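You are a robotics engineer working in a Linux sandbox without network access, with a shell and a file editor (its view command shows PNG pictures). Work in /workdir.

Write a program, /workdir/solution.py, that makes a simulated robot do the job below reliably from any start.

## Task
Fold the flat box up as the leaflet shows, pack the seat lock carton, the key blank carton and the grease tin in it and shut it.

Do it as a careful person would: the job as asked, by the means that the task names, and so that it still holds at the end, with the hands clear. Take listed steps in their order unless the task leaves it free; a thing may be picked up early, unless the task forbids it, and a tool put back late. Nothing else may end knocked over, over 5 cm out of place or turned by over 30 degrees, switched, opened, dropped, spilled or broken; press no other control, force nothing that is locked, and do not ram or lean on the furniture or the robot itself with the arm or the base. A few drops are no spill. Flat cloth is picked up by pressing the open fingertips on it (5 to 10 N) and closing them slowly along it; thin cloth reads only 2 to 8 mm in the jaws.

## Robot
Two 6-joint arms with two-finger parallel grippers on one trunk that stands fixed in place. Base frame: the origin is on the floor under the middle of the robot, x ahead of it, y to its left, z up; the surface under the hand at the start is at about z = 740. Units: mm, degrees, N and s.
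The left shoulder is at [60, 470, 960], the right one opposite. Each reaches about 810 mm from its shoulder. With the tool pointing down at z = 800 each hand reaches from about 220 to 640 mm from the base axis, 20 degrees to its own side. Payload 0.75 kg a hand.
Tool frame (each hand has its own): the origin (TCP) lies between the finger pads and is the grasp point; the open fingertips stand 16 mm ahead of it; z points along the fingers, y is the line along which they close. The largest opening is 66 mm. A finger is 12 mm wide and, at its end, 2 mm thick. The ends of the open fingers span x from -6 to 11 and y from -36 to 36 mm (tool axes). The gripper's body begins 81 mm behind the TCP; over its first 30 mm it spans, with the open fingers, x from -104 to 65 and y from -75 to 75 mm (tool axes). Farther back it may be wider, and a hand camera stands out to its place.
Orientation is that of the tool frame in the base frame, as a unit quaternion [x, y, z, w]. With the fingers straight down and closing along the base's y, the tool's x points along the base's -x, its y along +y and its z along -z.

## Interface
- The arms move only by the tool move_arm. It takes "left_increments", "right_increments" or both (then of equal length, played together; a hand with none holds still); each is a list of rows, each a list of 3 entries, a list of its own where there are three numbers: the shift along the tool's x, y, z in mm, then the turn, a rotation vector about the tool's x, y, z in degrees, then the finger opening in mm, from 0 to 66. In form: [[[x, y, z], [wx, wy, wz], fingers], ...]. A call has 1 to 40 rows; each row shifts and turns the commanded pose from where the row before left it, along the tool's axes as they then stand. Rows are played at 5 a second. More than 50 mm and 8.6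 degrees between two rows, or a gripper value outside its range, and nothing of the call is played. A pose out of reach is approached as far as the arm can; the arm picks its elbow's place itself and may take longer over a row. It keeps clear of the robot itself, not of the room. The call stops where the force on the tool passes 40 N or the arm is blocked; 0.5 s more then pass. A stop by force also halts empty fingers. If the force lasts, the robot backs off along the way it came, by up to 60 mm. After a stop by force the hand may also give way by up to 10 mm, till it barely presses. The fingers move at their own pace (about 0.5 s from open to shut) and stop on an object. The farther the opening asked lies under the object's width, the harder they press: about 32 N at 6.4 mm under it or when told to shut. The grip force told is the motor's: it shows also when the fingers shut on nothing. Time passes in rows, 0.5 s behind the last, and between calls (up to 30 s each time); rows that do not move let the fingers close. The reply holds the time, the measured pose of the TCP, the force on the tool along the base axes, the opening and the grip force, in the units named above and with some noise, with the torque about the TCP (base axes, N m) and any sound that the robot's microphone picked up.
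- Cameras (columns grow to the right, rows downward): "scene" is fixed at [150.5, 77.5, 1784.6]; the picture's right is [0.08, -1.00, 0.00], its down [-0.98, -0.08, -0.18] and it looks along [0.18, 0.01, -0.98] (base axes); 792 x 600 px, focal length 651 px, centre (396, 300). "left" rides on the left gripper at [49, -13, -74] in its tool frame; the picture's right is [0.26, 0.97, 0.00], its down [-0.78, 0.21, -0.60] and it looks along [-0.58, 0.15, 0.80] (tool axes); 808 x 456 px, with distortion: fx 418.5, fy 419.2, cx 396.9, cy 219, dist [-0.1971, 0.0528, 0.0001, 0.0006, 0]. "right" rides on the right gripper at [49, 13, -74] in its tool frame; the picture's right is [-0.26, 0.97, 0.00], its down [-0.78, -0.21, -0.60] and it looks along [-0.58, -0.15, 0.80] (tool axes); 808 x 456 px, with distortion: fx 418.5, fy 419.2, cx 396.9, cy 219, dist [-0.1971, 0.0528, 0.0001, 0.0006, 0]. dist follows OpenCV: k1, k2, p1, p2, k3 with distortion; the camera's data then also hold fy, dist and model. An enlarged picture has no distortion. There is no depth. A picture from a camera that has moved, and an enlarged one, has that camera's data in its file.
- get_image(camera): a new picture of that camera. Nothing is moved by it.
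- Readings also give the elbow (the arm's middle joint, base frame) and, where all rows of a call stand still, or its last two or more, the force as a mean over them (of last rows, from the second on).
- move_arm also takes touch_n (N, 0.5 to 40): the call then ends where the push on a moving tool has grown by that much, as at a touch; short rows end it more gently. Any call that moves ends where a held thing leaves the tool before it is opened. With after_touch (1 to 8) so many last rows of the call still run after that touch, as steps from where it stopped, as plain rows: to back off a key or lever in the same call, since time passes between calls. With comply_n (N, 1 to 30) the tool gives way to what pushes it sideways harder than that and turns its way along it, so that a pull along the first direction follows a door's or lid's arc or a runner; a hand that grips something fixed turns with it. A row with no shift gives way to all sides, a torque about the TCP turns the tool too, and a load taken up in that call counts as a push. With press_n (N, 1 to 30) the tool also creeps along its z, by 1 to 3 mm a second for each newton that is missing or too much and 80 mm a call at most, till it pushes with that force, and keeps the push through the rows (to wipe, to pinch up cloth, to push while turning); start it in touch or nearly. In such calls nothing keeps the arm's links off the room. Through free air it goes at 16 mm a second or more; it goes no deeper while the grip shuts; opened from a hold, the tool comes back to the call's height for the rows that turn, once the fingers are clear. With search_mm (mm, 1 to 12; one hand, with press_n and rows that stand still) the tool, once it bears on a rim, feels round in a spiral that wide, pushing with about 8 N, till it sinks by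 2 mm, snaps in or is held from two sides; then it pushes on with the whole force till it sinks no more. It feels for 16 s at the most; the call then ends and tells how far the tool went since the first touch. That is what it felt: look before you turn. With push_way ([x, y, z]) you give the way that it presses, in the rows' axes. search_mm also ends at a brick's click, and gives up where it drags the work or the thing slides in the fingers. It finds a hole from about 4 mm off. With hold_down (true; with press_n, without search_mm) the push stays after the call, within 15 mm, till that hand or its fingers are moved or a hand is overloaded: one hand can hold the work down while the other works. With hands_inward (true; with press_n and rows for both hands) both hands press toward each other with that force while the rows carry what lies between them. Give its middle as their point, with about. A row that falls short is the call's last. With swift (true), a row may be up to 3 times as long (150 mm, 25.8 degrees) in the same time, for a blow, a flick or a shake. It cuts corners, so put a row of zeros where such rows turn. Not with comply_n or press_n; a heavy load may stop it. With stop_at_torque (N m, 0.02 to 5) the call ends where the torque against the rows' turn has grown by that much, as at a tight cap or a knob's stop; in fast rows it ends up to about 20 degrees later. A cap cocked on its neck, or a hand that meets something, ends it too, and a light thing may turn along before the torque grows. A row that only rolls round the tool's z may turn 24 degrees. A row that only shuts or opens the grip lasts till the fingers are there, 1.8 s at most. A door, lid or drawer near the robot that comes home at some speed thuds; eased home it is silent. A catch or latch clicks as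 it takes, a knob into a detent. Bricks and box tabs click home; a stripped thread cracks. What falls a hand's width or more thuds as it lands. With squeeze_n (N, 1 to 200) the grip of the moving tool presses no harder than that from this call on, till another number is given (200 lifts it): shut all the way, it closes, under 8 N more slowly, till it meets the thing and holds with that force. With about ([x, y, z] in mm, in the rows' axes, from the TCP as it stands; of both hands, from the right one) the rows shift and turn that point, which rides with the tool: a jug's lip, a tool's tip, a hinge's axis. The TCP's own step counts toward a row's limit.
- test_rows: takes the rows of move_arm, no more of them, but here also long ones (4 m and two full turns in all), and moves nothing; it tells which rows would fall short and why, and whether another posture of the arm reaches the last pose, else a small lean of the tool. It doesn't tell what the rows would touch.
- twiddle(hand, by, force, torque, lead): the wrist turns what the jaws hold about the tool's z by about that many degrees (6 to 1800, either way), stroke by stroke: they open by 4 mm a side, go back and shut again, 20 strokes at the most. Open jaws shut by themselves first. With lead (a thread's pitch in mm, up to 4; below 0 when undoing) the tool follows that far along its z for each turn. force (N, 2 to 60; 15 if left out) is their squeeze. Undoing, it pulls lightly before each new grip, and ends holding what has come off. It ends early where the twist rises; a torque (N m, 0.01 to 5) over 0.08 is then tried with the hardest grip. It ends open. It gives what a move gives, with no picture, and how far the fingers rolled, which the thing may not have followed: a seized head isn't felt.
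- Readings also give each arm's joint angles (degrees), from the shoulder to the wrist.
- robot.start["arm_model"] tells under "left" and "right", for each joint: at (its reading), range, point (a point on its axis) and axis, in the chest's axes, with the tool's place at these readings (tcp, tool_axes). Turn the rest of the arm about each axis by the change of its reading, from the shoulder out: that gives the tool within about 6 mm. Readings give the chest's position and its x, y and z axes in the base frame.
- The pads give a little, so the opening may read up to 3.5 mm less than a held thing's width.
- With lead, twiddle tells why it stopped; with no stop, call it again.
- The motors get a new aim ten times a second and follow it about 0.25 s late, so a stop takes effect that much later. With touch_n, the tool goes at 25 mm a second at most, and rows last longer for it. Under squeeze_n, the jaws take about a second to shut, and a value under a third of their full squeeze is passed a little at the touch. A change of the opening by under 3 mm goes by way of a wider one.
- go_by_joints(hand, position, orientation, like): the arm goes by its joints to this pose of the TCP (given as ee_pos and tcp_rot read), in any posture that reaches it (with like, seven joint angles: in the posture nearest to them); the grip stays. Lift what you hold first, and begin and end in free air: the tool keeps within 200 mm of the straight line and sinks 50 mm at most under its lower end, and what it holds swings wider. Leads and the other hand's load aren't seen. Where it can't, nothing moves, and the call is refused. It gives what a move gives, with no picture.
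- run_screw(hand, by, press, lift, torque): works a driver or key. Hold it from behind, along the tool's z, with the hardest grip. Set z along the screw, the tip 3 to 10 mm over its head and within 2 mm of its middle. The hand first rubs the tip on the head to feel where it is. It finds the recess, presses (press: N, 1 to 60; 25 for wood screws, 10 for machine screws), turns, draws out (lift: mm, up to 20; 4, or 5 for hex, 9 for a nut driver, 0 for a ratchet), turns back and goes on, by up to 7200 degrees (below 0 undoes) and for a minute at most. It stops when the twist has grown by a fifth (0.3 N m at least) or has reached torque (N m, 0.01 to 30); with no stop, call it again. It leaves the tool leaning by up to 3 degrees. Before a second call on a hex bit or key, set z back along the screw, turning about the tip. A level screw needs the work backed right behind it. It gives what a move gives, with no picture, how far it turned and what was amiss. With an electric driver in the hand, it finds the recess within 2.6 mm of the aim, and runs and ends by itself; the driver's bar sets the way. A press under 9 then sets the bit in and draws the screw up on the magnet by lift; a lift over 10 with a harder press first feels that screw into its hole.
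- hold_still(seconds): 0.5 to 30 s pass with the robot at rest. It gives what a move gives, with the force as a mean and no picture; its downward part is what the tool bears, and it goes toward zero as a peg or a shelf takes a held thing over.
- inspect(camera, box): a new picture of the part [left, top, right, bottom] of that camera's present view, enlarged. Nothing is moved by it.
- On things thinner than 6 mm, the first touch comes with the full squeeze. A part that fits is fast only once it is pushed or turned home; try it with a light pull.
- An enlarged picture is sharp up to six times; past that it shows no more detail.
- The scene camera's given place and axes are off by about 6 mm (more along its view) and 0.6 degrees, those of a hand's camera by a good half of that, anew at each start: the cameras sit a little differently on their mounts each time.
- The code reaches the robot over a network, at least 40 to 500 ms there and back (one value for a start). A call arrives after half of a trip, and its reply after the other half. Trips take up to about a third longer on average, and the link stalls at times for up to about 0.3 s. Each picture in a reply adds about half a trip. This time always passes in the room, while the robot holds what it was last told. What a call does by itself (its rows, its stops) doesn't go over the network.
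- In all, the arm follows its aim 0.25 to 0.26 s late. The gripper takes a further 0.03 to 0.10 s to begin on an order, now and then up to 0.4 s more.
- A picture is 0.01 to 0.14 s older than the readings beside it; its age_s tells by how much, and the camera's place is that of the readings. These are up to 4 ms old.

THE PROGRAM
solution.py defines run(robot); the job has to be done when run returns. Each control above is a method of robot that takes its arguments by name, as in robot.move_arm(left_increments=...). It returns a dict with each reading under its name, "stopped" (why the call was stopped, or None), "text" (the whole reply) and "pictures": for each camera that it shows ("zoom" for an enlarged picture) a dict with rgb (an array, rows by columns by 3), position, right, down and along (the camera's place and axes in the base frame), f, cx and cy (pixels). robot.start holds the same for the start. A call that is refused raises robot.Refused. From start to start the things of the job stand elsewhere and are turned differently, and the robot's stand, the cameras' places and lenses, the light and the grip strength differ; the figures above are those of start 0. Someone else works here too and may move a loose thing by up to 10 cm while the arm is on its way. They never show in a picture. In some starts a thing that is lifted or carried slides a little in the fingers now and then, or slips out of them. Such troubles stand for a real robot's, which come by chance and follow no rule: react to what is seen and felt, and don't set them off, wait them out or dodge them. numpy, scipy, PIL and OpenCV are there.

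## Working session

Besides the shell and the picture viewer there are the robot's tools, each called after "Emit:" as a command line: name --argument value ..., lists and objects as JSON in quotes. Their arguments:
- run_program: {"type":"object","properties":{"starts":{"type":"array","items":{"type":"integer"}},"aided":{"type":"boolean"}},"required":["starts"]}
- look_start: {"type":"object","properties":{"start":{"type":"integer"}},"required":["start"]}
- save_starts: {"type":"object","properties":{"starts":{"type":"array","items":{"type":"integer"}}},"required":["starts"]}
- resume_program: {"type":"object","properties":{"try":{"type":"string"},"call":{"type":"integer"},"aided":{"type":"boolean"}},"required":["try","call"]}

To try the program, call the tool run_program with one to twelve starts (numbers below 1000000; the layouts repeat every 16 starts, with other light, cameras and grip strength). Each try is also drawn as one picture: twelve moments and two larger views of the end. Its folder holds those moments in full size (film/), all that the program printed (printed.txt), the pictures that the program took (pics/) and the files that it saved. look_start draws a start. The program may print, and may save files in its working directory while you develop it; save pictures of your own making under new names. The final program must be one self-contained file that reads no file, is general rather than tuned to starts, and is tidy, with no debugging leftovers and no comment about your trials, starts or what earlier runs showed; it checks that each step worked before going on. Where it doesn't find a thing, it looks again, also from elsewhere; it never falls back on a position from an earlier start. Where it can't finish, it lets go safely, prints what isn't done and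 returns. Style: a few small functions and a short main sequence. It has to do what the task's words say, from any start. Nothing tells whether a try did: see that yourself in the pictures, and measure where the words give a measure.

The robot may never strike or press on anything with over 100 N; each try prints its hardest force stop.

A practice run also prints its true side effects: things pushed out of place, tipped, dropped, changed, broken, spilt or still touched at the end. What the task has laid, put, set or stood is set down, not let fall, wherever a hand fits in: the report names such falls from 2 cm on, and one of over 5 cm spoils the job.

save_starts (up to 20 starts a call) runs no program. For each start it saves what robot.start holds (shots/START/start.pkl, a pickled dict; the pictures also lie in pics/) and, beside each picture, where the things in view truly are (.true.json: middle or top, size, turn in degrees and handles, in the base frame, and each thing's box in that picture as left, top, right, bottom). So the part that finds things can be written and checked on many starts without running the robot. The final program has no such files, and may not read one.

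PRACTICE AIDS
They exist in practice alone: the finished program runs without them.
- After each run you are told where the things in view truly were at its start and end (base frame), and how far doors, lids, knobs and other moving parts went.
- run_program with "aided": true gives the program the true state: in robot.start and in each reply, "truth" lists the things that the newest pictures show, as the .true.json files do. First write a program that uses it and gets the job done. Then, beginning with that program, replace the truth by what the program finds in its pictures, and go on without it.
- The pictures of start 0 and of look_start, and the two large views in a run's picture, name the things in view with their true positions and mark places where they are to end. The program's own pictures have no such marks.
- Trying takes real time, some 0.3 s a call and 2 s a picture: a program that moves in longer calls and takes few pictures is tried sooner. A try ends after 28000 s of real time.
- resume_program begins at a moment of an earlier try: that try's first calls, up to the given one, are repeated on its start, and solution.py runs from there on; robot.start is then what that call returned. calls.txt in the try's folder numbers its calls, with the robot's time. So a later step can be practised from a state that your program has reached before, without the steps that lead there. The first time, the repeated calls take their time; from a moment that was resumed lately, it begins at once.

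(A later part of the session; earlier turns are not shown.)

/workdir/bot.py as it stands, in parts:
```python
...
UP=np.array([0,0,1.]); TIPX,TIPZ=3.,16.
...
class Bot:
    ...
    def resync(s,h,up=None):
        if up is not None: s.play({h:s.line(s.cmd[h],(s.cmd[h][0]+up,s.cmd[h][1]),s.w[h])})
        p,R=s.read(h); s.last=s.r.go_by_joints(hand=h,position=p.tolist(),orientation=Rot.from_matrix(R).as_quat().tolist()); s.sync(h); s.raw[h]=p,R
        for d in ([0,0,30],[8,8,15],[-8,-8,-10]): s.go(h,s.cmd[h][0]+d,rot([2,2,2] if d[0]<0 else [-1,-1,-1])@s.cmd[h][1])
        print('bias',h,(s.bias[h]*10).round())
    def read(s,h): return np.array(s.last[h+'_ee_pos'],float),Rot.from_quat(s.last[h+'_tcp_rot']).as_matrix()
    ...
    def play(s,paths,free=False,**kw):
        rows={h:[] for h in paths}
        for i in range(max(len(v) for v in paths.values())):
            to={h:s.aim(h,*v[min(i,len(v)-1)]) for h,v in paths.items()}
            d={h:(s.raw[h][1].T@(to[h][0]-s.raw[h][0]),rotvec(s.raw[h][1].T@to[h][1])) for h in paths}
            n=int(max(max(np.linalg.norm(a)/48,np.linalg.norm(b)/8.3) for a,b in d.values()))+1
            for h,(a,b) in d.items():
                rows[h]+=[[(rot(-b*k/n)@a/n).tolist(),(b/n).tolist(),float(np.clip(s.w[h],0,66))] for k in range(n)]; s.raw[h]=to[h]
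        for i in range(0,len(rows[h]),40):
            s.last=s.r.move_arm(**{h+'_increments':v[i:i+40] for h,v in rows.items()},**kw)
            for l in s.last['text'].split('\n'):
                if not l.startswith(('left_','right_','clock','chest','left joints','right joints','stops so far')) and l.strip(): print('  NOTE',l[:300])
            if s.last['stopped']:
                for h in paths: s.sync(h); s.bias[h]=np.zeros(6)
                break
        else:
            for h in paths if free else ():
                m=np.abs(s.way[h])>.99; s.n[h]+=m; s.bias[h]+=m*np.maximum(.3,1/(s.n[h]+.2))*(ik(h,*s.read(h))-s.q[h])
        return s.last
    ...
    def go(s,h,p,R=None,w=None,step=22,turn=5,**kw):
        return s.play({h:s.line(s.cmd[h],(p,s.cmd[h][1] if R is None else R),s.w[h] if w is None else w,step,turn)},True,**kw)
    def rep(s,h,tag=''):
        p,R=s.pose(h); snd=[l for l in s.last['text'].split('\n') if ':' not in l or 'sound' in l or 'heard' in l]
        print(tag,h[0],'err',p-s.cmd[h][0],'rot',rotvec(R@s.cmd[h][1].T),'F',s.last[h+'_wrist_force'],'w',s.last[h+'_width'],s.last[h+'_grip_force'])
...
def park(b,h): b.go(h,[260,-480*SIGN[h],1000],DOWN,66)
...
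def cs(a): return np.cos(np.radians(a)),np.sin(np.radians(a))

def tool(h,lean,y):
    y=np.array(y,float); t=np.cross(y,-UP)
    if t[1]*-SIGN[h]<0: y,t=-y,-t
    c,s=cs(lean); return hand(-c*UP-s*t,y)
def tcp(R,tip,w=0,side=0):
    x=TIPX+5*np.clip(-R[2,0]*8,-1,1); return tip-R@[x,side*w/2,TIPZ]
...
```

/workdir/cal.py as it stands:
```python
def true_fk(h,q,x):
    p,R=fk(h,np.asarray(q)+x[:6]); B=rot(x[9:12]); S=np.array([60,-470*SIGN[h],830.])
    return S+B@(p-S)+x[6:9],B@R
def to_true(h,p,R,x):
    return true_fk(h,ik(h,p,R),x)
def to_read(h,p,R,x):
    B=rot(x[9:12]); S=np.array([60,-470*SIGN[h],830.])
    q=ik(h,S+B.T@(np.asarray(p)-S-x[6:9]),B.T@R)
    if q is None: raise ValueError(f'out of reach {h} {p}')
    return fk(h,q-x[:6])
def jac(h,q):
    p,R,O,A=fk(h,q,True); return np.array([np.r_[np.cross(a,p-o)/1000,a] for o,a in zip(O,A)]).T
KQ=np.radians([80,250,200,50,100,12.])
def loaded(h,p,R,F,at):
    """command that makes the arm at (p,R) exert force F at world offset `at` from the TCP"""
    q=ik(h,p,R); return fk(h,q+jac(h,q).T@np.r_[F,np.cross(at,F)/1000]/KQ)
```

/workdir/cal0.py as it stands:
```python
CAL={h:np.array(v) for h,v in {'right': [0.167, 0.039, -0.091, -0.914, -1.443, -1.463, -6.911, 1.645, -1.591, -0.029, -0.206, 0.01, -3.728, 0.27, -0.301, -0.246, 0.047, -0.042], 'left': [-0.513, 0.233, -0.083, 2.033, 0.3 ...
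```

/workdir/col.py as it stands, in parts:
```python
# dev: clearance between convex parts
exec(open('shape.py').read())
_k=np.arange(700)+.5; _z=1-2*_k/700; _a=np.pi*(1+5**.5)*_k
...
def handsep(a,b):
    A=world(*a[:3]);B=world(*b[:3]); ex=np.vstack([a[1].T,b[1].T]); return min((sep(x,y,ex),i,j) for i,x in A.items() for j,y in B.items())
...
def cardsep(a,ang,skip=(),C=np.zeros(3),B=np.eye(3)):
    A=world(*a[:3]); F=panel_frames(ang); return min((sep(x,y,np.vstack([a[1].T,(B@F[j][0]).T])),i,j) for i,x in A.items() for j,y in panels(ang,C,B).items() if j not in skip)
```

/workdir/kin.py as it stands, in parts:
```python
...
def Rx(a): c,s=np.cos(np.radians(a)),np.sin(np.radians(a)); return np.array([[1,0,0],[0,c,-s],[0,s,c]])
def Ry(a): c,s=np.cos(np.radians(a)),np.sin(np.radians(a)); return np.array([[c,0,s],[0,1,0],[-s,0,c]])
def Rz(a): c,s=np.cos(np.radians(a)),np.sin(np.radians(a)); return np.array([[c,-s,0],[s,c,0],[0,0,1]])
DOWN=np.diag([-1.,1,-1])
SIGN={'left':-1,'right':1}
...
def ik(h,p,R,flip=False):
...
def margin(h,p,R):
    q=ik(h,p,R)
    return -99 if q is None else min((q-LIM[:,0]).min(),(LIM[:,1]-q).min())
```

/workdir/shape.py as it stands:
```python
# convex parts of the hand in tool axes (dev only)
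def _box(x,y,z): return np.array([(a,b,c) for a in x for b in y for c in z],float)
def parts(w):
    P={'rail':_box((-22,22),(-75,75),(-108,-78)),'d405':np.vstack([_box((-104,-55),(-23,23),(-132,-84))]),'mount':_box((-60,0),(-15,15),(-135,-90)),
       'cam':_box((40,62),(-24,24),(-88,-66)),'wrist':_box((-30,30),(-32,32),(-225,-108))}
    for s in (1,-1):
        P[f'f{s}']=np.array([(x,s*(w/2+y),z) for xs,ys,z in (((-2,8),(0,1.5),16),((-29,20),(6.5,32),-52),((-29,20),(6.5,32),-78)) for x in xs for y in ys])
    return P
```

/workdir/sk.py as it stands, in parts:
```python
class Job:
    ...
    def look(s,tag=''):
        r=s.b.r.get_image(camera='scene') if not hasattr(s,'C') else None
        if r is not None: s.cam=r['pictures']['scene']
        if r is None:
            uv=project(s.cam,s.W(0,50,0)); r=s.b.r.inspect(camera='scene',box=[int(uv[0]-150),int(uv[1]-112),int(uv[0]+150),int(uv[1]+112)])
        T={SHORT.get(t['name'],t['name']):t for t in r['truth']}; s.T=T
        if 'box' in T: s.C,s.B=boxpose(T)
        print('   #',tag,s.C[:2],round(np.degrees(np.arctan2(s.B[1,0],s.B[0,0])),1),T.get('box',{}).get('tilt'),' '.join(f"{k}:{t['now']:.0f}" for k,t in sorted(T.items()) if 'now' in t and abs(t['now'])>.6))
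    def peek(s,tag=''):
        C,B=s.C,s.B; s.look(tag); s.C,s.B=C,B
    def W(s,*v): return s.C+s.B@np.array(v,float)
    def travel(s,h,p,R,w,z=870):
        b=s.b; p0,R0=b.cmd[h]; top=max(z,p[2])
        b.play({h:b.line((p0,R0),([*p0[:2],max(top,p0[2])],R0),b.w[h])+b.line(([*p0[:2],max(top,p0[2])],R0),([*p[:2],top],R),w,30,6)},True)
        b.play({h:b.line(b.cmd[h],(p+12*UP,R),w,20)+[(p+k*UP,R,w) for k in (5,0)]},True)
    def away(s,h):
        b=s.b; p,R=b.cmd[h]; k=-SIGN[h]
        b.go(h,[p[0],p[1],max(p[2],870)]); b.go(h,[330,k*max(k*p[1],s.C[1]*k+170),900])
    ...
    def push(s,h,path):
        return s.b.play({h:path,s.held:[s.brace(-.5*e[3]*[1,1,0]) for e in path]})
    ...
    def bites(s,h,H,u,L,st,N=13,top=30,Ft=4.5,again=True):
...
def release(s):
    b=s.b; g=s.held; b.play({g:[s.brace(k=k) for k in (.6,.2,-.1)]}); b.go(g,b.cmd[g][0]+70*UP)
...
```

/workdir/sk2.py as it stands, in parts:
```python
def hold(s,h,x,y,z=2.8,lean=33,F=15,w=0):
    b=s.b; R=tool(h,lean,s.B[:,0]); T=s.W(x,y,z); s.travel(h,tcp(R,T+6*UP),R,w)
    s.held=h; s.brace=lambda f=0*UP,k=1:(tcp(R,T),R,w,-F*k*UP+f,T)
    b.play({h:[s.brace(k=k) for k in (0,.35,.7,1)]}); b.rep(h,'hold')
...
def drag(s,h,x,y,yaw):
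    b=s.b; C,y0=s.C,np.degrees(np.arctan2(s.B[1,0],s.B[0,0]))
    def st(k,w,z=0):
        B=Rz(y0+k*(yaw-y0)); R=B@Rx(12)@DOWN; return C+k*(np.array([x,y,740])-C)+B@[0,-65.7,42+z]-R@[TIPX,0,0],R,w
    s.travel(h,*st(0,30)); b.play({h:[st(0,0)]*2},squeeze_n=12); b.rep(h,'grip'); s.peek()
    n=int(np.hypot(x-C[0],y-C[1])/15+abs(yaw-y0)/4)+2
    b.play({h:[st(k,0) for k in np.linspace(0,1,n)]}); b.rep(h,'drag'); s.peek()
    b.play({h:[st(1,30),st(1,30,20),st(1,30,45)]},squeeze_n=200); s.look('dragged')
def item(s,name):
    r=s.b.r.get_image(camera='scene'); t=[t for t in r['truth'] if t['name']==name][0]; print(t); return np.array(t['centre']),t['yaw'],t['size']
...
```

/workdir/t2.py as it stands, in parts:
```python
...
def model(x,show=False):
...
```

```bash
cd /workdir
cat >> sk2.py <<'E'
def flap(s,h,end=100):
    b=s.b; u=s.B[:,1]; R=s.B@Rx(-8)@DOWN; H=s.W(0,244,1.4); r=28
    st,edge=s.bites(h,H,u,38.6,lambda T,F=0*UP,w=60:(tcp(R,T,w,1),R,w,F,T),14,42,5.5)
    s.push(h,[edge(a,o,n,f) for a,o,n,f in ((8,4,8,1),(16,5,8,3),(25,5,7,4),(35,5,6,4),(45,5,5,4),(55,6,3,4),(70,8,1,3),(90,10,0,3),(end,10,0,3))]); b.rep(h,'end'); s.peek()
    s.push(h,[edge(a,8,0,0) for a in np.linspace(end,35,6)]); b.go(h,b.cmd[h][0]+60*UP); s.look('free')
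def chain(back,lid,flap=None,d=0,n=1.4):
    p=np.array([69.2,1.4])+47*np.array(cs(back)); a=back+lid
    if flap is not None: p=p+127.8*np.array(cs(a)); a+=flap
    c,si=cs(a); return p+d*np.array([c,si])+n*np.array([si,-c]),np.array([-si,c])
def shove(s,h,back,lid,d,n,lean,F):
    R=tool(h,lean,s.B[:,0]); p,v=chain(back,lid,None,d,n); T=s.W(0,*p); v=s.B@[0,*v]
    x=TIPX+5*np.clip((R[:,0]@v)*4,-1,1); return T-R@[x,0,TIPZ],R,0,F*v,T
def rise(s,h):
    b=s.b; P=lambda *a:shove(s,h,*a)
    s.travel(h,*P(0,0,175,-17,55,0)[:3])
    s.push(h,[P(*a) for a in ((0,0,155,-16,55,0),(0,0,142,-15,55,.5),(4,3,138,-9,56,1),(10,6,134,-4,58,1),(18,8,130,0,60,1),(28,8,124,2,63,1),(38,8,118,2,65,1))]); b.rep(h,'38'); s.peek()
    s.push(h,[P(a,7,112,1.4,l,1) for a,l in ((48,65),(58,62),(68,59),(78,56),(88,53),(93,50))]); b.rep(h,'93'); s.peek()
    s.push(h,[P(a,0,118,1.4,l,0) for a,l in ((90,53),(80,56),(70,59),(60,62),(50,65),(40,65))]+[P(38,0,150,5,65,0)]); s.look('risen')
def place(s,h,name,x,y,turn,flip=1):
    b=s.b; c,yaw,size=item(s,name); by=np.degrees(np.arctan2(s.B[1,0],s.B[0,0]))+turn; to=s.W(x,y,2.8+size[2]/2); best=None
    def st(c,yaw,lean,w,z=0):
        R=Rz(yaw)@Ry(lean)@DOWN; return c+z*UP-R@[TIPX,0,TIPZ-4],R,w
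    ys=range(0,360,15) if 'tin' in name else (yaw,yaw+180)
    _,y1,y2,lean=max((min(margin(h,*st(c,y1,l,0)[:2]),margin(h,*st(to,y2,l,0)[:2]),20)-abs(l)*.3-abs(ik(h,*st(c,y1,0,0)[:2])[5])*.01,y1,y2,l) for y1 in ys for y2 in (by,) for l in (-20,-10,0,10,20)); print(_,y1,y2,lean)
    s.travel(h,*st(c,y1,lean,62)); b.play({h:[st(c,y1,lean,0)]*2},squeeze_n=15); b.rep(h,'grip')
    s.travel(h,*st(to,y2,lean,0,1),z=940); b.play({h:[st(to,y2,lean,0,-1)]}); b.rep(h,'set')
    b.play({h:[st(to,y2,lean,size[1]+8,z) for z in (-1,-1,0,20,50,90,130)]},squeeze_n=200); item(s,name)
E
cat > e23.py <<'E'
def run(robot):
    j=Job(robot); b=j.b
    b.resync('left'); b.resync('right')
    hold(j,'right',0,180,lean=35); flap(j,'left'); j.away('left'); release(j); j.look()
    drag(j,'right',395,-20,0)
    hold(j,'right',0,-66,50,40,12,60); j.look(); rise(j,'left'); release(j); b.go('left',b.cmd['left'][0]+[0,30,100]); park(b,'left'); park(b,'right'); j.look()
    place(j,'right','seat lock carton',0,36,0); park(b,'right')
    place(j,'right','key blank carton',-33,-20,0); park(b,'right')
    place(j,'left','grease tin',36,-17,0); park(b,'left'); j.look('packed')
E
sed -i 's/R=B@Rx(12)@DOWN; return C+k/R=B@Rx(3)@DOWN; return C+k/' sk2.py
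./mk sk.py sk2.py e23.py; tail -1 runs/047_start0/calls.txt
```

```text
264 350.6 s inspect
```

Emit:
resume_program --try "047_start0" --call 264 --aided true

```text
start 0: the program crashed; ended at 448 s after 61 calls; force stops 4, the hardest at 46 N; side effects: none; picture: runs/048_start0/film.png
truly, at the start (base frame, mm): flat box middle [374.0, 86.0, 741.0], turned 9.0 degrees; seat lock carton middle [328.0, -274.0, 751.0], turned -96.0 degrees; flat box inside top [374.0, 88.0, 743.0], turned 9.0 degrees; key blank carton middle [487.0, -122.0, 749.0], turned 166.0 degrees; grease tin middle [358.0, 450.0, 750.0], turned -23.0 degrees; flat box inner wall middle [397.0, -58.0, 741.0], turned to 0.0 degrees (shut 90.0, open 0.0); flat box wall top middle [393.0, -32.0, 741.0], turned to -0.0 degrees (shut 90.0, open 0.0); flat box left front ear middle [285.0, -24.0, 741.0], turned to -0.0 degrees (shut 90.0, open 0.0); flat box front wall middle [389.0, -5.0, 741.0], turned to -0.0 degrees (shut 90.0, open 0.0); flat box lid middle [345.0, 264.0, 741.0], turned to 0.0 degrees (shut 90.0, open 0.0); flat box back wall middle [359.0, 178.0, 741.0], turned to -0.0 degrees (shut 90.0, open 0.0); flat box left side middle [270.0, 70.0, 741.0], turned to -0.0 degrees (shut 90.0, open 0.0); flat box right front ear middle [493.0, 9.0, 741.0], turned to -0.0 degrees (shut 90.0, open 0.0); flat box right lid wing middle [438.0, 282.0, 741.0], turned to 0.0 degrees (shut 90.0, open 0.0); flat box left lid wing middle [251.0, 252.0, 741.0], turned to 0.0 degrees (shut 90.0, open 0.0); flat box right back ear middle [463.0, 194.0, 741.0], turned to 0.0 degrees (shut 90.0, open 0.0)
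truly, at the end (base frame, mm): flat box middle [428.0, -16.0, 742.0], turned -3.0 degrees; seat lock carton middle [345.0, -291.0, 751.0], turned -97.0 degrees; flat box inside top [428.0, -15.0, 743.0], turned -3.0 degrees; key blank carton middle [450.0, -382.0, 749.0], turned -154.0 degrees; grease tin middle [358.0, 450.0, 750.0], turned -23.0 degrees; flat box wall top middle [425.0, -82.0, 789.0], turned to 83.7 degrees (shut 90.0, open 0.0); flat box right back ear middle [487.0, 47.0, 766.0], turned to 89.8 degrees (shut 90.0, open 0.0); flat box left back ear middle [376.0, 52.0, 766.0], turned to 89.5 degrees (shut 90.0, open 0.0); flat box right side middle [510.0, -20.0, 765.0], turned to 89.0 degrees (shut 90.0, open 0.0); flat box left side middle [346.0, -13.0, 765.0], turned to 89.0 degrees (shut 90.0, open 0.0); flat box inner wall middle [425.0, -78.0, 766.0], turned to 95.4 degrees (shut 90.0, open 0.0); flat box front wall middle [425.0, -86.0, 765.0], turned to 89.4 degrees (shut 90.0, open 0.0); flat box back wall middle [432.0, 76.0, 742.0], turned to -0.1 degrees (shut 90.0, open 0.0); flat box right lid wing middle [513.0, 163.0, 759.0], turned to 91.5 degrees (shut 90.0, open 0.0); flat box lid middle [436.0, 164.0, 742.0], turned to 0.0 degrees (shut 90.0, open 0.0); flat box left lid wing middle [360.0, 170.0, 759.0], turned to 90.9 degrees (shut 90.0, open 0.0)
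truly, parts that move: flat box inner wall turns from 90 (shut) to 0 (open) degrees: 0 at the start, 0 to 97 on the way, 95.4 at the end; flat box wall top turns from 90 (shut) to 0 (open) degrees: -0 at the start, -0 to 83.7 on the way, 83.7 at the end; flat box left front ear turns from 90 (shut) to 0 (open) degrees: -0 at the start, -0 to 90.9 on the way, 89.6 at the end; flat box front wall turns from 90 (shut) to 0 (open) degrees: -0 at the start, -0 to 90.6 on the way, 89.4 at the end; flat box lid turns from 90 (shut) to 0 (open) degrees: 0 at the start, -1 to 0.1 on the way, 0 at the end; flat box back wall turns from 90 (shut) to 0 (open) degrees: -0 at the start, -1.9 to -0 on the way, -0.1 at the end; flat box left side turns from 90 (shut) to 0 (open) degrees: -0 at the start, -0 to 90 on the way, 89 at the end; flat box right front ear turns from 90 (shut) to 0 (open) degrees: -0 at the start, -0 to -0 on the way, -0 at the end
:96 side+:89 side-:89 top:84 wing-:91
   # dragged [427.6 -17. ] -2.8 0 bear+:90 bear-:90 front:89 inner:96 side+:89 side-:89 top:84 wing-:91
hold r err [-14.6   1.7   0.9] rot [ 0.9  0.5 -1.2] F [-2.5, -3.5, 19.6] w 59.6 0.1
   #  [427.6 -17. ] -2.8 0 bear+:90 bear-:90 fear-:91 front:91 inner:96 side+:89 side-:89 top:84 wing-:91
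38 l err [-2.  -2.5  0.8] rot [-0.3  0.1 -0.4] F [-1.3, -0.3, -6.6] w 0.0 25.1
   #  [427.8 -17. ] -2.7 0 bear-:90 fear-:90 front:91 inner:95 side+:89 side-:89 top:84 wing+:92 wing-:91
93 l err [-0.9 -0.5  0.9] rot [-0.4 -0.3 -0.1] F [-8.6, 6.3, 1.6] w 0.0 24.7
   #  [427.8 -17. ] -2.7 0 bear+:90 bear-:90 fear-:90 front:91 inner:95 side+:89 side-:89 top:84 wing-:91
   # risen [428.1 -17. ] -2.8 0 bear-:90 fear-:90 front:91 inner:95 side+:89 side-:89 top:84 wing+:92 wing-:91
   #  [428. -16.] -3.0 0 wing-:91
{'name': 'seat lock carton', 'centre': [328.0, -274.0, 751.0], 'size': [85.0, 42.0, 22.0], 'yaw': -96.0, 'tilt': 0, 'foot_top_z': [740.0, 762.0]}
1.599464234012025 84.0 -3.0000000000000004 -20
  NOTE stopped in row 7 (right hand): the force on the tool passed its limit at 46 N (the readings are from after the stop); the commanded pose is now the measured one
grip r err [ 9.7 12.2 15.6] rot [ 1.5 -2.6  1.4] F [-4.5, 4.8, 27.7] w 26.6 0.9
Traceback (most recent call last):
  File "solution.py", line 369, in run
    place(j,'right','seat lock carton',0,36,0); park(b,'right')
    ~~~~~^^^^^^^^^^^^^^^^^^^^^^^^^^^^^^^^^^^^^
  File "solution.py", line 361, in place
    s.travel(h,*st(to,y2,lean,0,1),z=940); b.play({h:[st(to,y2,lean,0,-1)]}); b.rep(h,'set')
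    ~~~~~~~~^^^^^^^^^^^^^^^^^^^^^^^^^^^^^
  File "solution.py", line 174, in travel
    b.play({h:b.line((p0,R0),([*p0[:2],max(top,p0[2])],R0),b.w[h])+b.line(([*p0[:2],max(top,p0[2])],R0),([*p[:2],top],R),w,30,6)},True)
    ~~~~~~^^^^^^^^^^^^^^^^^^^^^^^^^^^^^^^^^^^^^^^^^^^^^^^^^^^^^^^^^^^^^^^^^^^^^^^^^^^^^^^^^^^^^^^^^^^^^^^^^^^^^^^^^^^^^^^^^^^^^^^^^^^^^
  File "solution.py", line 122, in play
    m=np.abs(s.way[h])>.99; s.n[h]+=m; s.bias[h]+=m*np.maximum(.3,1/(s.n[h]+.2))*(ik(h,*s.read(h))-s.q[h])
                                                                                  ~~~~~~~~~~~~~~~~^~~~~~~
TypeError: unsupported operand type(s) for -: 'NoneType' and 'float'
```

```bash
cd /workdir && cut -c1-260 runs/048_start0/printed.txt | head -40
```

```text
   # start [393.7 -98.2] 2.3 0 bear+:90 bear-:90 side+:89 side-:89 top:83 wing+:92 wing-:91
bias left [ 1.  6.  8. -0. -3. -0.]
bias right [ 0. 10.  1. -3. -1.  2.]
hold r err [0.4 0.4 0.5] rot [ 0.2 -0.4  0.1] F [-3.8, -3.5, 19.6] w 0.0 25.0
  NOTE stopped in row 3 (left hand): the force on the tool passed its limit at 40 N (the readings are from after the stop); the commanded pose is now the measured one
  NOTE right hand out of reach, approached as far as the arm can: row 8 (row 8: the arm would meet the other arm; short by 5.0 mm and 0.0 degrees)
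edge l err [-13.5 -32.7  24.6] rot [-2.4 -2.  -4.6] F [-4.8, 11.0, -0.9] w 59.6 0.1
bite1 l err [-15.4 -21.7   6.3] rot [-1.4 -0.7 -2.9] F [5.8, 3.4, -22.5] w 59.9 0.0
   #  [ 401.2 -103.9] 1.9 0 bear+:90 bear-:90 inner:96 side+:89 side-:89 top:83 wing+:92 wing-:91
   #  [ 401.2 -103.9] 1.9 0 bear+:90 bear-:90 inner:96 side+:89 side-:89 top:83 wing+:92 wing-:91
edge l err [-14.7 -33.1  24.1] rot [-2.5 -2.4 -5.2] F [-2.1, 3.7, 1.9] w 59.9 0.1
end l err [-3.6  0.7 12.3] rot [ 0.3 -0.9 -1.2] F [-9.8, 20.9, -8.8] w 59.9 0.1
   #  [ 401.2 -103.9] 1.9 0 bear+:90 bear-:90 inner:96 side+:89 side-:89 top:83 wing+:92 wing-:91
  NOTE stopped in row 3 (left hand): the force on the tool passed its limit at 40 N (the readings are from after the stop) (hand on the other arm); the commanded pose is now the measured one
   # free [ 401.2 -103.9] 1.9 0 bear+:90 bear-:90 inner:96 side+:89 side-:89 top:83 wing+:92 wing-:91
  NOTE stopped in row 4 (left hand): the force on the tool passed its limit at 40 N (the readings are from after the stop) (hand on the other arm); the commanded pose is now the measured one
   #  [ 401.2 -103.9] 1.9 0 bear+:90 bear-:90 side+:89 side-:89 top:83 wing+:92 wing-:91
grip r err [-21.6  11.7  23.2] rot [ 3.7  2.4 -2.8] F [-11.5, -11.3, 25.0] w 17.8 1.7
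   #  [406.8 -94.8] 2.4 0 bear+:90 bear-:90 fear-:90 front:90 inner:96 side+:89 side-:89 top:83 wing-:91
drag r err [ 2.9  5.5 22.8] rot [ 3.   1.4 -3.6] F [-8.3, -10.8, 9.7] w 5.5 12.7
   #  [428.8 -15.2] -3.2 0 bear+:90 bear-:90 fear-:90 front:90 inner:96 side+:89 side-:89 top:84 wing-:91
   # dragged [427.6 -17. ] -2.8 0 bear+:90 bear-:90 front:89 inner:96 side+:89 side-:89 top:84 wing-:91
hold r err [-14.6   1.7   0.9] rot [ 0.9  0.5 -1.2] F [-2.5, -3.5, 19.6] w 59.6 0.1
   #  [427.6 -17. ] -2.8 0 bear+:90 bear-:90 fear-:91 front:91 inner:96 side+:89 side-:89 top:84 wing-:91
38 l err [-2.  -2.5  0.8] rot [-0.3  0.1 -0.4] F [-1.3, -0.3, -6.6] w 0.0 25.1
   #  [427.8 -17. ] -2.7 0 bear-:90 fear-:90 front:91 inner:95 side+:89 side-:89 top:84 wing+:92 wing-:91
93 l err [-0.9 -0.5  0.9] rot [-0.4 -0.3 -0.1] F [-8.6, 6.3, 1.6] w 0.0 24.7
   #  [427.8 -17. ] -2.7 0 bear+:90 bear-:90 fear-:90 front:91 inner:95 side+:89 side-:89 top:84 wing-:91
   # risen [428.1 -17. ] -2.8 0 bear-:90 fear-:90 front:91 inner:95 side+:89 side-:89 top:84 wing+:92 wing-:91
   #  [428. -16.] -3.0 0 wing-:91
{'name': 'seat lock carton', 'centre': [328.0, -274.0, 751.0], 'size': [85.0, 42.0, 22.0], 'yaw': -96.0, 'tilt': 0, 'foot_top_z': [740.0, 762.0]}
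1.599464234012025 84.0 -3.0000000000000004 -20
  NOTE stopped in row 7 (right hand): the force on the tool passed its limit at 46 N (the readings are from after the stop); the commanded pose is now the measured one
grip r err [ 9.7 12.2 15.6] rot [ 1.5 -2.6  1.4] F [-4.5, 4.8, 27.7] w 26.6 0.9
Traceback (most recent call last):
  File "solution.py", line 369, in run
```

```bash
cd /workdir && cat > t3.py <<'E'
for f in 'kin.py model.py cal.py cal0.py bot.py col.py'.split(): exec(open(f).read())
def arc(u,a): c,s=cs(a); return c*u+s*UP
X,Y=np.eye(3)[:2]
ang=dict(front=90,top=90,inner=90,**{k+n:90 for k in('side','fear','bear','wing') for n in '+-'})
C=np.array([395,-110,740.]); H=C+[0,244,1.4]
for kind,lean,yh in (('x',33,180),('x',25,160),('a',20,150),('a',25,150),('a',30,150),('a',30,160),('a',35,165),('a',40,175),('a',45,185)):
    R=tool('right',lean,X) if kind=='x' else Rx(lean)@DOWN; hp=(tcp(R,C+[0,yh,2.8]),R,0); o=[]
    for a,r,w,l in ((0,45,60,8),(40,39,60,8),(40,39,30,8),(40,39,30,14),(100,28,25,8),(100,28,25,20),(100,28,0,25),(100,28,0,35)):
        R2=Rx(-l)@DOWN; p=(tcp(R2,H+r*arc(Y,a),w,1),R2,w); o.append(round(handsep(hp,p)[0]))
    print(kind,lean,yh,'hold margin',round(margin('right',*hp[:2])),cardsep(hp,ang,('lid',),C),o)
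E
python3 t3.py
```

```text
x 33 180 hold margin 14 (np.float64(21.5025896250595), 'cam', 'bear+') [-2, -31, -19, -8, -41, -26, -7, 11]
x 25 160 hold margin 14 (np.float64(18.656499105945045), 'cam', 'bear-') [-5, -35, -20, -9, -42, -25, -5, 15]
a 20 150 hold margin 14 (np.float64(18.975417760362348), 'f-1', 'back') [11, 1, 14, 27, -12, 11, 31, 52]
a 25 150 hold margin 16 (np.float64(18.91478546627002), 'f-1', 'back') [21, 10, 23, 36, -5, 21, 41, 61]
a 30 150 hold margin 17 (np.float64(13.163116425874477), 'f-1', 'back') [32, 19, 31, 45, 4, 31, 49, 69]
a 30 160 hold margin 16 (np.float64(15.006111552999641), 'rail', 'bear+') [22, 11, 22, 36, -4, 22, 41, 60]
a 35 165 hold margin 16 (np.float64(7.883320410171962), 'rail', 'bear+') [27, 15, 27, 40, 1, 28, 45, 64]
a 40 175 hold margin 16 (np.float64(2.0), 'rail', 'bear+') [28, 16, 27, 40, 2, 29, 44, 65]
a 45 185 hold margin 14 (np.float64(2.0), 'rail', 'bear+') [28, 16, 28, 41, 4, 30, 45, 57]
```

```bash
cd /workdir && python3 - <<'E'
s=open('bot.py').read()
s=s.replace("""            d={h:(s.raw""","""            g=handsep(*[(*s.cmd[h],s.w[h]) for h in SIGN]) if np.linalg.norm(s.cmd['left'][0]-s.cmd['right'][0])<260 else (99,)
            if g[0]<6: print('NEAR',g); assert g[0]>-3
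            d={h:(s.raw""")
s=s.replace("s.bias[h]+=m*np.maximum(.3,1/(s.n[h]+.2))*(ik(h,*s.read(h))-s.q[h])","s.bias[h]+=m*np.maximum(.3,1/(s.n[h]+.2))*np.clip(ik(h,*s.read(h))-s.q[h],-1,1)")
open('bot.py','w').write(s)
s=open('col.py').read().replace("exec(open('shape.py').read())",open('shape.py').read()); open('col.py','w').write(s)
s=open('sk2.py').read()
s=s.replace("""def hold(s,h,x,y,z=2.8,lean=33,F=15,w=0):
    b=s.b; R=tool(h,lean,s.B[:,0]);""","""def hold(s,h,x,y,z=2.8,lean=33,F=15,w=0,R=None):
    b=s.b; R=tool(h,lean,s.B[:,0]) if R is None else R;""")
a=s.index('def flap'); e=s.index('def chain')
s=s[:a]+'''def flap(s,h,end=100):
    b=s.b; u=s.B[:,1]; H=s.W(0,244,1.4); L=38.6
    def st(T,F=0*UP,w=60,lean=8): R=s.B@Rx(-lean)@DOWN; return tcp(R,T,w,1),R,w,F,T
    s.bites(h,H,u,L,st,14,42,5.5)
    def edge(a,o,N,Ft):
        T=H+L*arc(u,a)-1.4*arc(u,a+90)-o*UP; T[2]=max(T[2],740); return st(T,-N*arc(u,a)+Ft*arc(u,a+90),np.interp(a,[20,70],[60,25]),np.interp(a,[30,90],[8,20]))
    s.push(h,[edge(a,o,n,f) for a,o,n,f in ((8,4,8,1),(16,5,8,3),(25,5,7,4),(35,5,6,4),(45,5,5,4),(55,6,3,4),(70,8,1,3),(90,10,0,3),(end,10,0,3))]); b.rep(h,'end'); s.peek()
    s.push(h,[edge(a,8,0,0) for a in np.linspace(end,35,6)]); b.go(h,b.cmd[h][0]+60*UP); s.look('free')
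'''+s[e:]
open('sk2.py','w').write(s)
E
sed -i 's/cal0.py bot.py/cal0.py col.py bot.py/' mk
sed -i "s/hold(j,'right',0,180,lean=35); flap/hold(j,'right',0,152,R=j.B@Rx(28)@DOWN); flap/" e23.py
./mk sk.py sk2.py e23.py; python3 -c "import solution"
```

```text
(no output)
```

Emit:
resume_program --try "047_start0" --call 264 --aided true

```text
start 0: the program crashed; ended at 487 s after 80 calls; force stops 1, the hardest at 40 N; side effects: spares tin is still touched; picture: runs/049_start0/film.png
truly, at the start (base frame, mm): flat box middle [374.0, 86.0, 741.0], turned 9.0 degrees; seat lock carton middle [328.0, -274.0, 751.0], turned -96.0 degrees; flat box inside top [374.0, 88.0, 743.0], turned 9.0 degrees; key blank carton middle [487.0, -122.0, 749.0], turned 166.0 degrees; grease tin middle [358.0, 450.0, 750.0], turned -23.0 degrees; flat box inner wall middle [397.0, -58.0, 741.0], turned to 0.0 degrees (shut 90.0, open 0.0); flat box wall top middle [393.0, -32.0, 741.0], turned to -0.0 degrees (shut 90.0, open 0.0); flat box left front ear middle [285.0, -24.0, 741.0], turned to -0.0 degrees (shut 90.0, open 0.0); flat box front wall middle [389.0, -5.0, 741.0], turned to -0.0 degrees (shut 90.0, open 0.0); flat box lid middle [345.0, 264.0, 741.0], turned to 0.0 degrees (shut 90.0, open 0.0); flat box back wall middle [359.0, 178.0, 741.0], turned to -0.0 degrees (shut 90.0, open 0.0); flat box left side middle [270.0, 70.0, 741.0], turned to -0.0 degrees (shut 90.0, open 0.0); flat box right front ear middle [493.0, 9.0, 741.0], turned to -0.0 degrees (shut 90.0, open 0.0); flat box right lid wing middle [438.0, 282.0, 741.0], turned to 0.0 degrees (shut 90.0, open 0.0); flat box left lid wing middle [251.0, 252.0, 741.0], turned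 to 0.0 degrees (shut 90.0, open 0.0); flat box right back ear middle [463.0, 194.0, 741.0], turned to 0.0 degrees (shut 90.0, open 0.0)
truly, at the end (base frame, mm): flat box middle [394.0, -21.0, 741.0], turned 0.0 degrees; seat lock carton middle [392.0, 15.0, 754.0], turned -179.0 degrees; flat box inside top [394.0, -20.0, 743.0], turned 0.0 degrees; key blank carton middle [357.0, -44.0, 752.0], turned -179.0 degrees; grease tin middle [358.0, 449.0, 750.0], turned -24.0 degrees; flat box lid flap middle [392.0, 242.0, 743.0], turned to 3.8 degrees (shut 90.0, open 0.0); flat box left lid wing middle [316.0, 161.0, 759.0], turned to 90.9 degrees (shut 90.0, open 0.0); flat box lid middle [393.0, 159.0, 742.0], turned to 0.0 degrees (shut 90.0, open 0.0); flat box right lid wing middle [469.0, 162.0, 759.0], turned to 91.5 degrees (shut 90.0, open 0.0); flat box back wall middle [393.0, 71.0, 741.0], turned to -0.0 degrees (shut 90.0, open 0.0); flat box left back ear middle [338.0, 44.0, 765.0], turned to 89.5 degrees (shut 90.0, open 0.0); flat box right back ear middle [449.0, 45.0, 765.0], turned to 89.8 degrees (shut 90.0, open 0.0)
truly, parts that move: flat box inner wall turns from 90 (shut) to 0 (open) degrees: 0 at the start, 0 to 96.7 on the way, 95.7 at the end; flat box wall top turns from 90 (shut) to 0 (open) degrees: -0 at the start, -0 to 83.8 on the way, 83.4 at the end; flat box left front ear turns from 90 (shut) to 0 (open) degrees: -0 at the start, -0 to 89.6 on the way, 89.6 at the end; flat box front wall turns from 90 (shut) to 0 (open) degrees: -0 at the start, -0 to 89.5 on the way, 89.4 at the end; flat box lid turns from 90 (shut) to 0 (open) degrees: 0 at the start, -0.5 to 0.2 on the way, 0 at the end; flat box back wall turns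 from 90 (shut) to 0 (open) degrees: -0 at the start, -1.1 to -0 on the way, -0 at the end; flat box left side turns from 90 (shut) to 0 (open) degrees: -0 at the start, -0 to 88.9 on the way, 88.9 at the end; flat box right front ear turns from 90 (shut) to 0 (open) degrees: -0 at the start, -0 to -0 on the way, -0 at the end
 -4.4, 4.6] w 41.4 12.3
{'name': 'seat lock carton', 'centre': [393.0, 18.0, 754.0], 'size': [85.0, 42.0, 22.0], 'yaw': -180.0, 'tilt': 0, 'foot_top_z': [743.0, 765.0]}
{'name': 'key blank carton', 'centre': [450.0, -382.0, 749.0], 'size': [62.0, 34.0, 18.0], 'yaw': -154.0, 'tilt': 0, 'foot_top_z': [740.0, 758.0]}
19.86813413473257 26.0 0.0 0
grip r err [ 1.4  4.7 -0.7] rot [0.4 0.2 0.3] F [1.2, -0.1, 3.5] w 45.5 0.0
set r err [-1.2 -1.1  0.7] rot [-0.2 -0.2 -0.2] F [-7.9, -11.7, 5.3] w 33.3 15.5
{'name': 'key blank carton', 'centre': [357.0, -44.0, 752.0], 'size': [62.0, 34.0, 18.0], 'yaw': -179.0, 'tilt': 0, 'foot_top_z': [743.0, 761.0]}
{'name': 'grease tin', 'centre': [358.0, 450.0, 750.0], 'size': [44.0, 44.0, 20.0], 'yaw': -23.0, 'tilt': 0, 'foot_top_z': [740.0, 760.0]}
-1.6066149429807763 0 0.0 -20
  NOTE left hand out of reach, approached as far as the arm can: row 6 (row 6: the arm can't take that pose from this posture; short by 5.0 mm and 0.0 degrees)
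grip l err [-2.8 -0.6  7.2] rot [-0.5  1.   0.1] F [-2.7, -1.9, 1.5] w 42.5 7.9
Traceback (most recent call last):
  File "solution.py", line 403, in run
    place(j,'left','grease tin',36,-17,0); park(b,'left'); j.look('packed')
    ~~~~~^^^^^^^^^^^^^^^^^^^^^^^^^^^^^^^^
  File "solution.py", line 393, in place
    s.travel(h,*st(to,y2,lean,0,1),z=940); b.play({h:[st(to,y2,lean,0,-1)]}); b.rep(h,'set')
    ~~~~~~~~^^^^^^^^^^^^^^^^^^^^^^^^^^^^^
  File "solution.py", line 203, in travel
    b.play({h:b.line((p0,R0),([*p0[:2],max(top,p0[2])],R0),b.w[h])+b.line(([*p0[:2],max(top,p0[2])],R0),([*p[:2],top],R),w,30,6)},True)
    ~~~~~~^^^^^^^^^^^^^^^^^^^^^^^^^^^^^^^^^^^^^^^^^^^^^^^^^^^^^^^^^^^^^^^^^^^^^^^^^^^^^^^^^^^^^^^^^^^^^^^^^^^^^^^^^^^^^^^^^^^^^^^^^^^^^
  File "solution.py", line 135, in play
    to={h:s.aim(h,*v[min(i,len(v)-1)]) for h,v in paths.items()}
          ~~~~~^^^^^^^^^^^^^^^^^^^^^^^
  File "solution.py", line 127, in aim
    if min((q-LIM[:,0]).min(),(LIM[:,1]-q).min())<1.5 or np.abs(q-s.q[h]).max()>60: raise ValueError(f'limit {h} {q} {s.q[h]}')
                                                                                    ^^^^^^^^^^^^^^^^^^^^^^^^^^^^^^^^^^^^^^^^^^^
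ValueError: limit left [  6.2   9.2 147.  -28.7   4.2  35.6] [   6.2   14.8  147.  -128.8    2.2  135.8]
```

```bash
cd /workdir && cut -c1-200 runs/049_start0/printed.txt | head -24
```

```text
   # start [393.7 -98.2] 2.3 0 bear+:90 bear-:90 side+:89 side-:89 top:83 wing+:92 wing-:91
bias left [ 1.  6.  7. -4. -2.  4.]
bias right [-0. 10.  2. -2. -1.  0.]
hold r err [-1.4  0.8  0.3] rot [0.3 0.  0.2] F [2.2, 0.5, 22.1] w 0.0 25.1
edge l err [ 1.1 -0.3  0.7] rot [-0.   0.7  0.8] F [-12.6, 23.7, 8.2] w 62.5 7.5
  NOTE stopped in row 6 (right hand): the force on the tool passed its limit at 40 N (the readings are from after the stop); the commanded pose is now the measured one
bite1 l err [0. 0. 0.] rot [0. 0. 0.] F [1.7, -1.9, 3.6] w 59.9 0.1
   #  [ 394.7 -100.1] 2.0 0 bear+:90 bear-:90 flap:2 inner:96 side+:89 side-:89 top:83 wing+:92 wing-:91
   #  [ 394.4 -102.1] 2.1 0 bear+:90 bear-:90 flap:2 inner:96 side+:89 side-:89 top:83 wing+:92 wing-:91
edge l err [-2.7  6.6  0.5] rot [1.  1.4 2.7] F [-14.8, 21.0, 21.8] w 62.2 6.8
end l err [-7.9 -2.8 -4.1] rot [ 0.6  0.5 -0.1] F [-7.3, 6.1, 3.5] w 24.4 0.1
   #  [ 394.7 -105.2] 2.3 0 bear+:90 bear-:90 flap:4 inner:96 side+:89 side-:89 top:83 wing+:92 wing-:91
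   # free [ 394.7 -105.2] 2.3 0 bear+:90 bear-:90 flap:4 inner:96 side+:89 side-:89 top:83 wing+:92 wing-:91
   #  [ 394.7 -105.2] 2.3 0 bear+:90 bear-:90 flap:4 inner:96 side+:89 side-:89 top:83 wing+:92 wing-:91
grip r err [-0.9 -1.  -1.9] rot [-0.1  0.3 -0.1] F [0.2, 0.3, 2.9] w 15.2 0.1
   #  [ 394.6 -105.2] 2.3 0 bear+:90 bear-:90 fear-:90 flap:4 front:89 inner:96 side+:89 side-:89 top:83 wing-:91
drag r err [-2.2  1.1 -0.4] rot [-0.1 -0.1  0.1] F [-8.1, -9.6, 1.2] w 8.9 17.5
   #  [394.2 -18. ] 0.0 1 back:-1 bear+:90 bear-:90 fear-:90 front:90 inner:97 side+:89 side-:89 top:84 wing-:91
   # dragged [394.2 -18. ] 0.0 0 bear+:90 bear-:90 fear-:90 front:89 inner:96 side+:89 side-:89 top:83 wing-:91
hold r err [-1.2 -0.2  0.7] rot [0.2 0.  0.4] F [-2.1, -2.5, 20.4] w 59.6 0.1
   #  [394.6 -17.4] 0.3 0 bear+:90 bear-:90 fear-:90 front:89 inner:96 side+:89 side-:89 top:83 wing-:91
38 l err [-2.3 -1.8 -0.1] rot [ 0.  -0.1 -0.2] F [-0.3, 0.8, -6.0] w 0.0 24.5
   #  [394.7 -17.2] 0.3 0 bear-:90 fear-:90 flap:4 front:89 inner:96 side+:89 side-:89 top:83 wing+:92 wing-:91
93 l err [ 0.1 -1.4  0.9] rot [ 0.2 -0.3 -0.1] F [-7.6, 5.8, 1.8] w 0.0 25.4
```

```bash
cd /workdir && python3 - <<'E'
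s=open('sk2.py').read()
s=s.replace("s.bites(h,H,u,L,st,14,42,5.5)","s.bites(h,H,u,L,st,11,42,5)")
a=s.index('def place')
s=s[:a]+'''def grip(s,h,w,**kw):
    b=s.b; b.last=b.r.move_arm(**{h+'_increments':[[[0,0,0],[0,0,0],w]]},**kw); b.w[h]=w
def place(s,h,name,x,y,turn,leans=(-20,-10,0,10,20)):
    b=s.b; c,yaw,size=item(s,name); by=np.degrees(np.arctan2(s.B[1,0],s.B[0,0]))+turn; to=s.W(x,y,2.8+size[2]/2); best=None
    def st(c,yaw,lean,w,z=0):
        R=Rz(yaw)@Ry(lean)@DOWN; return c+z*UP-R@[TIPX,0,TIPZ-4],R,w
    ys=(by,) if 'tin' in name else (yaw,yaw+180)
    _,y1,y2,lean=max((min(margin(h,*st(c,y1,l,0)[:2]),margin(h,*st(to,y2,l,0)[:2]),20)-abs(l)*.3-abs(ik(h,*st(c,y1,0,0)[:2])[5])*.01,y1,y2,l) for y1 in ys for y2 in (by,) for l in leans); print(_,y1,y2,lean)
    s.travel(h,*st(c,y1,lean,62)); grip(s,h,0,squeeze_n=15); b.rep(h,'grip')
    s.travel(h,*st(to,y2,lean,0,1),z=940); b.play({h:[st(to,y2,lean,0,-1)]}); b.rep(h,'set')
    grip(s,h,size[1]+8,squeeze_n=200); b.play({h:[st(to,y2,lean,size[1]+8,z) for z in (0,20,50,90,130)]}); item(s,name)
'''
open('sk2.py','w').write(s)
E
cat > e23.py <<'E'
def run(robot):
    j=Job(robot); b=j.b
    b.resync('left'); b.resync('right')
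    hold(j,'right',0,152,F=11,R=j.B@Rx(28)@DOWN); flap(j,'left'); j.away('left'); release(j); j.look()
    drag(j,'right',395,-10,0)
    hold(j,'right',0,-66,50,40,12,60); j.look(); rise(j,'left'); release(j); b.go('left',b.cmd['left'][0]+[0,30,100]); park(b,'left'); park(b,'right'); j.look()
    place(j,'right','seat lock carton',0,36,0); park(b,'right')
    place(j,'right','key blank carton',-33,-20,0); park(b,'right')
    place(j,'left','grease tin',36,-17,90,(20,-20)); park(b,'left'); j.look('packed')
E
./mk sk.py sk2.py e23.py; python3 -c "import solution"
```

```text
(no output)
```

Emit:
resume_program --try "047_start0" --call 264 --aided true

```text
start 0: the program ran to its end; ended at 509 s after 90 calls; force stops 0; side effects: none; picture: runs/050_start0/film.png
truly, at the start (base frame, mm): flat box middle [374.0, 86.0, 741.0], turned 9.0 degrees; seat lock carton middle [328.0, -274.0, 751.0], turned -96.0 degrees; flat box inside top [374.0, 88.0, 743.0], turned 9.0 degrees; key blank carton middle [487.0, -122.0, 749.0], turned 166.0 degrees; grease tin middle [358.0, 450.0, 750.0], turned -23.0 degrees; flat box inner wall middle [397.0, -58.0, 741.0], turned to 0.0 degrees (shut 90.0, open 0.0); flat box wall top middle [393.0, -32.0, 741.0], turned to -0.0 degrees (shut 90.0, open 0.0); flat box left front ear middle [285.0, -24.0, 741.0], turned to -0.0 degrees (shut 90.0, open 0.0); flat box front wall middle [389.0, -5.0, 741.0], turned to -0.0 degrees (shut 90.0, open 0.0); flat box lid middle [345.0, 264.0, 741.0], turned to 0.0 degrees (shut 90.0, open 0.0); flat box back wall middle [359.0, 178.0, 741.0], turned to -0.0 degrees (shut 90.0, open 0.0); flat box left side middle [270.0, 70.0, 741.0], turned to -0.0 degrees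 (shut 90.0, open 0.0); flat box right front ear middle [493.0, 9.0, 741.0], turned to -0.0 degrees (shut 90.0, open 0.0); flat box right lid wing middle [438.0, 282.0, 741.0], turned to 0.0 degrees (shut 90.0, open 0.0); flat box left lid wing middle [251.0, 252.0, 741.0], turned to 0.0 degrees (shut 90.0, open 0.0); flat box right back ear middle [463.0, 194.0, 741.0], turned to 0.0 degrees (shut 90.0, open 0.0)
truly, at the end (base frame, mm): flat box middle [401.0, -11.0, 741.0], turned 1.0 degrees; seat lock carton middle [396.0, 27.0, 754.0], turned -180.0 degrees; flat box inside top [401.0, -9.0, 743.0], turned 1.0 degrees; key blank carton middle [359.0, -32.0, 752.0], turned -174.0 degrees; grease tin middle [431.0, -24.0, 753.0], turned -23.0 degrees; flat box lid flap middle [396.0, 213.0, 834.0], turned to 45.0 degrees (shut 90.0, open 0.0); flat box left lid wing middle [321.0, 148.0, 795.0], turned to 90.9 degrees (shut 90.0, open 0.0); flat box lid middle [397.0, 158.0, 779.0], turned to 35.3 degrees (shut 90.0, open 0.0); flat box right lid wing middle [474.0, 152.0, 795.0], turned to 91.5 degrees (shut 90.0, open 0.0)
truly, parts that move: flat box inner wall turns from 90 (shut) to 0 (open) degrees: 0 at the start, 0 to 96.8 on the way, 95.7 at the end; flat box wall top turns from 90 (shut) to 0 (open) degrees: -0 at the start, -0 to 83.7 on the way, 83.4 at the end; flat box left front ear turns from 90 (shut) to 0 (open) degrees: -0 at the start, -0 to 90 on the way, 89.6 at the end; flat box front wall turns from 90 (shut) to 0 (open) degrees: -0 at the start, -0 to 89.7 on the way, 89.4 at the end; flat box lid turns from 90 (shut) to 0 (open) degrees: 0 at the start, -0.4 to 92.8 on the way, 35.3 at the end; flat box back wall turns from 90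 (shut) to 0 (open) degrees: -0 at the start, -0.9 to 0.1 on the way, 0.1 at the end; flat box left side turns from 90 (shut) to 0 (open) degrees: -0 at the start, -0 to 88.9 on the way, 88.9 at the end; flat box right front ear turns from 90 (shut) to 0 (open) degrees: -0 at the start, -0 to -0 on the way, -0 at the end
   #  [393.4  -9. ] 0.6 1 back:-1 bear+:90 bear-:90 fear-:90 front:90 inner:97 side+:89 side-:89 top:84 wing-:91
   # dragged [393.7  -9. ] 0.5 0 bear+:90 bear-:90 fear-:90 front:89 inner:96 side+:89 side-:89 top:83 wing-:91
hold r err [-0.3 -1.5 -0.1] rot [-0.1 -0.2 -0.1] F [0.6, -1.3, 21.6] w 59.6 0.1
   #  [393.6  -8.5] 0.4 0 bear+:90 bear-:90 fear-:90 front:90 inner:96 side+:89 side-:89 top:83 wing-:91
38 l err [3.9 4.1 0.9] rot [ 0.1 -0.2  0.8] F [0.4, 3.3, -5.7] w 0.0 24.1
   #  [393.6  -8.5] 0.4 0 bear+:90 fear-:90 flap:44 front:90 inner:96 lid:39 side+:89 side-:89 top:83 wing+:92 wing-:91
93 l err [-0.6 -0.1  0.8] rot [ 0.1  0.  -0.1] F [-7.0, 6.6, 1.7] w 0.0 24.5
   #  [393.8  -8.5] 0.6 0 bear-:90 fear-:90 flap:48 front:90 inner:96 lid:93 side+:89 side-:89 top:83 wing+:92 wing-:91
   # risen [393.8  -8.5] 0.6 0 bear+:90 fear-:90 flap:45 front:89 inner:96 lid:35 side+:89 side-:89 top:83 wing+:92 wing-:91
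   #  [394.  -8.] 1.0 0 flap:45 lid:35 wing+:92 wing-:91
{'name': 'seat lock carton', 'centre': [328.0, -274.0, 751.0], 'size': [85.0, 42.0, 22.0], 'yaw': -96.0, 'tilt': 0, 'foot_top_z': [740.0, 762.0]}
5.842805533501412 84.0 0.9999999999999998 -20
grip r err [-0.7  0.4 -1.8] rot [-0.  -0.1  0.1] F [-1.1, -0.8, 1.1] w 41.4 12.4
set r err [-1.7 -0.2 -0.5] rot [-0.2  0.   0.1] F [-6.0, -11.0, 7.3] w 41.4 12.5
{'name': 'seat lock carton', 'centre': [393.0, 27.0, 754.0], 'size': [85.0, 42.0, 22.0], 'yaw': -179.0, 'tilt': 0, 'foot_top_z': [743.0, 765.0]}
{'name': 'key blank carton', 'centre': [450.0, -382.0, 749.0], 'size': [62.0, 34.0, 18.0], 'yaw': -154.0, 'tilt': 0, 'foot_top_z': [740.0, 758.0]}
19.042804655684904 26.0 0.9999999999999998 0
grip r err [-0.9 -0.  -1.1] rot [0.3 0.2 0.2] F [0.3, 0.7, 5.2] w 33.3 15.4
set r err [-0.9  1.3 -0.2] rot [0.  0.1 0.2] F [0.2, 0.8, 5.7] w 33.3 15.8
{'name': 'key blank carton', 'centre': [360.0, -29.0, 752.0], 'size': [62.0, 34.0, 18.0], 'yaw': -178.0, 'tilt': 0, 'foot_top_z': [743.0, 761.0]}
{'name': 'grease tin', 'centre': [358.0, 450.0, 750.0], 'size': [44.0, 44.0, 20.0], 'yaw': -23.0, 'tilt': 0, 'foot_top_z': [740.0, 760.0]}
6.050357838005373 91.0 91.0 20
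grip l err [-2.5 -0.1 -1.5] rot [-0.2  0.3  0.1] F [-4.3, -1.6, 3.9] w 42.2 15.2
set l err [-1.2  0.9 -1. ] rot [0.5 0.  0.2] F [-3.5, 4.3, 4.2] w 42.2 15.6
{'name': 'grease tin', 'centre': [431.0, -24.0, 753.0], 'size': [44.0, 44.0, 20.0], 'yaw': -23.0, 'tilt': 0, 'foot_top_z': [743.0, 763.0]}
   # packed [401. -11.] 1.0 0 flap:45 lid:35 wing+:92 wing-:91
```

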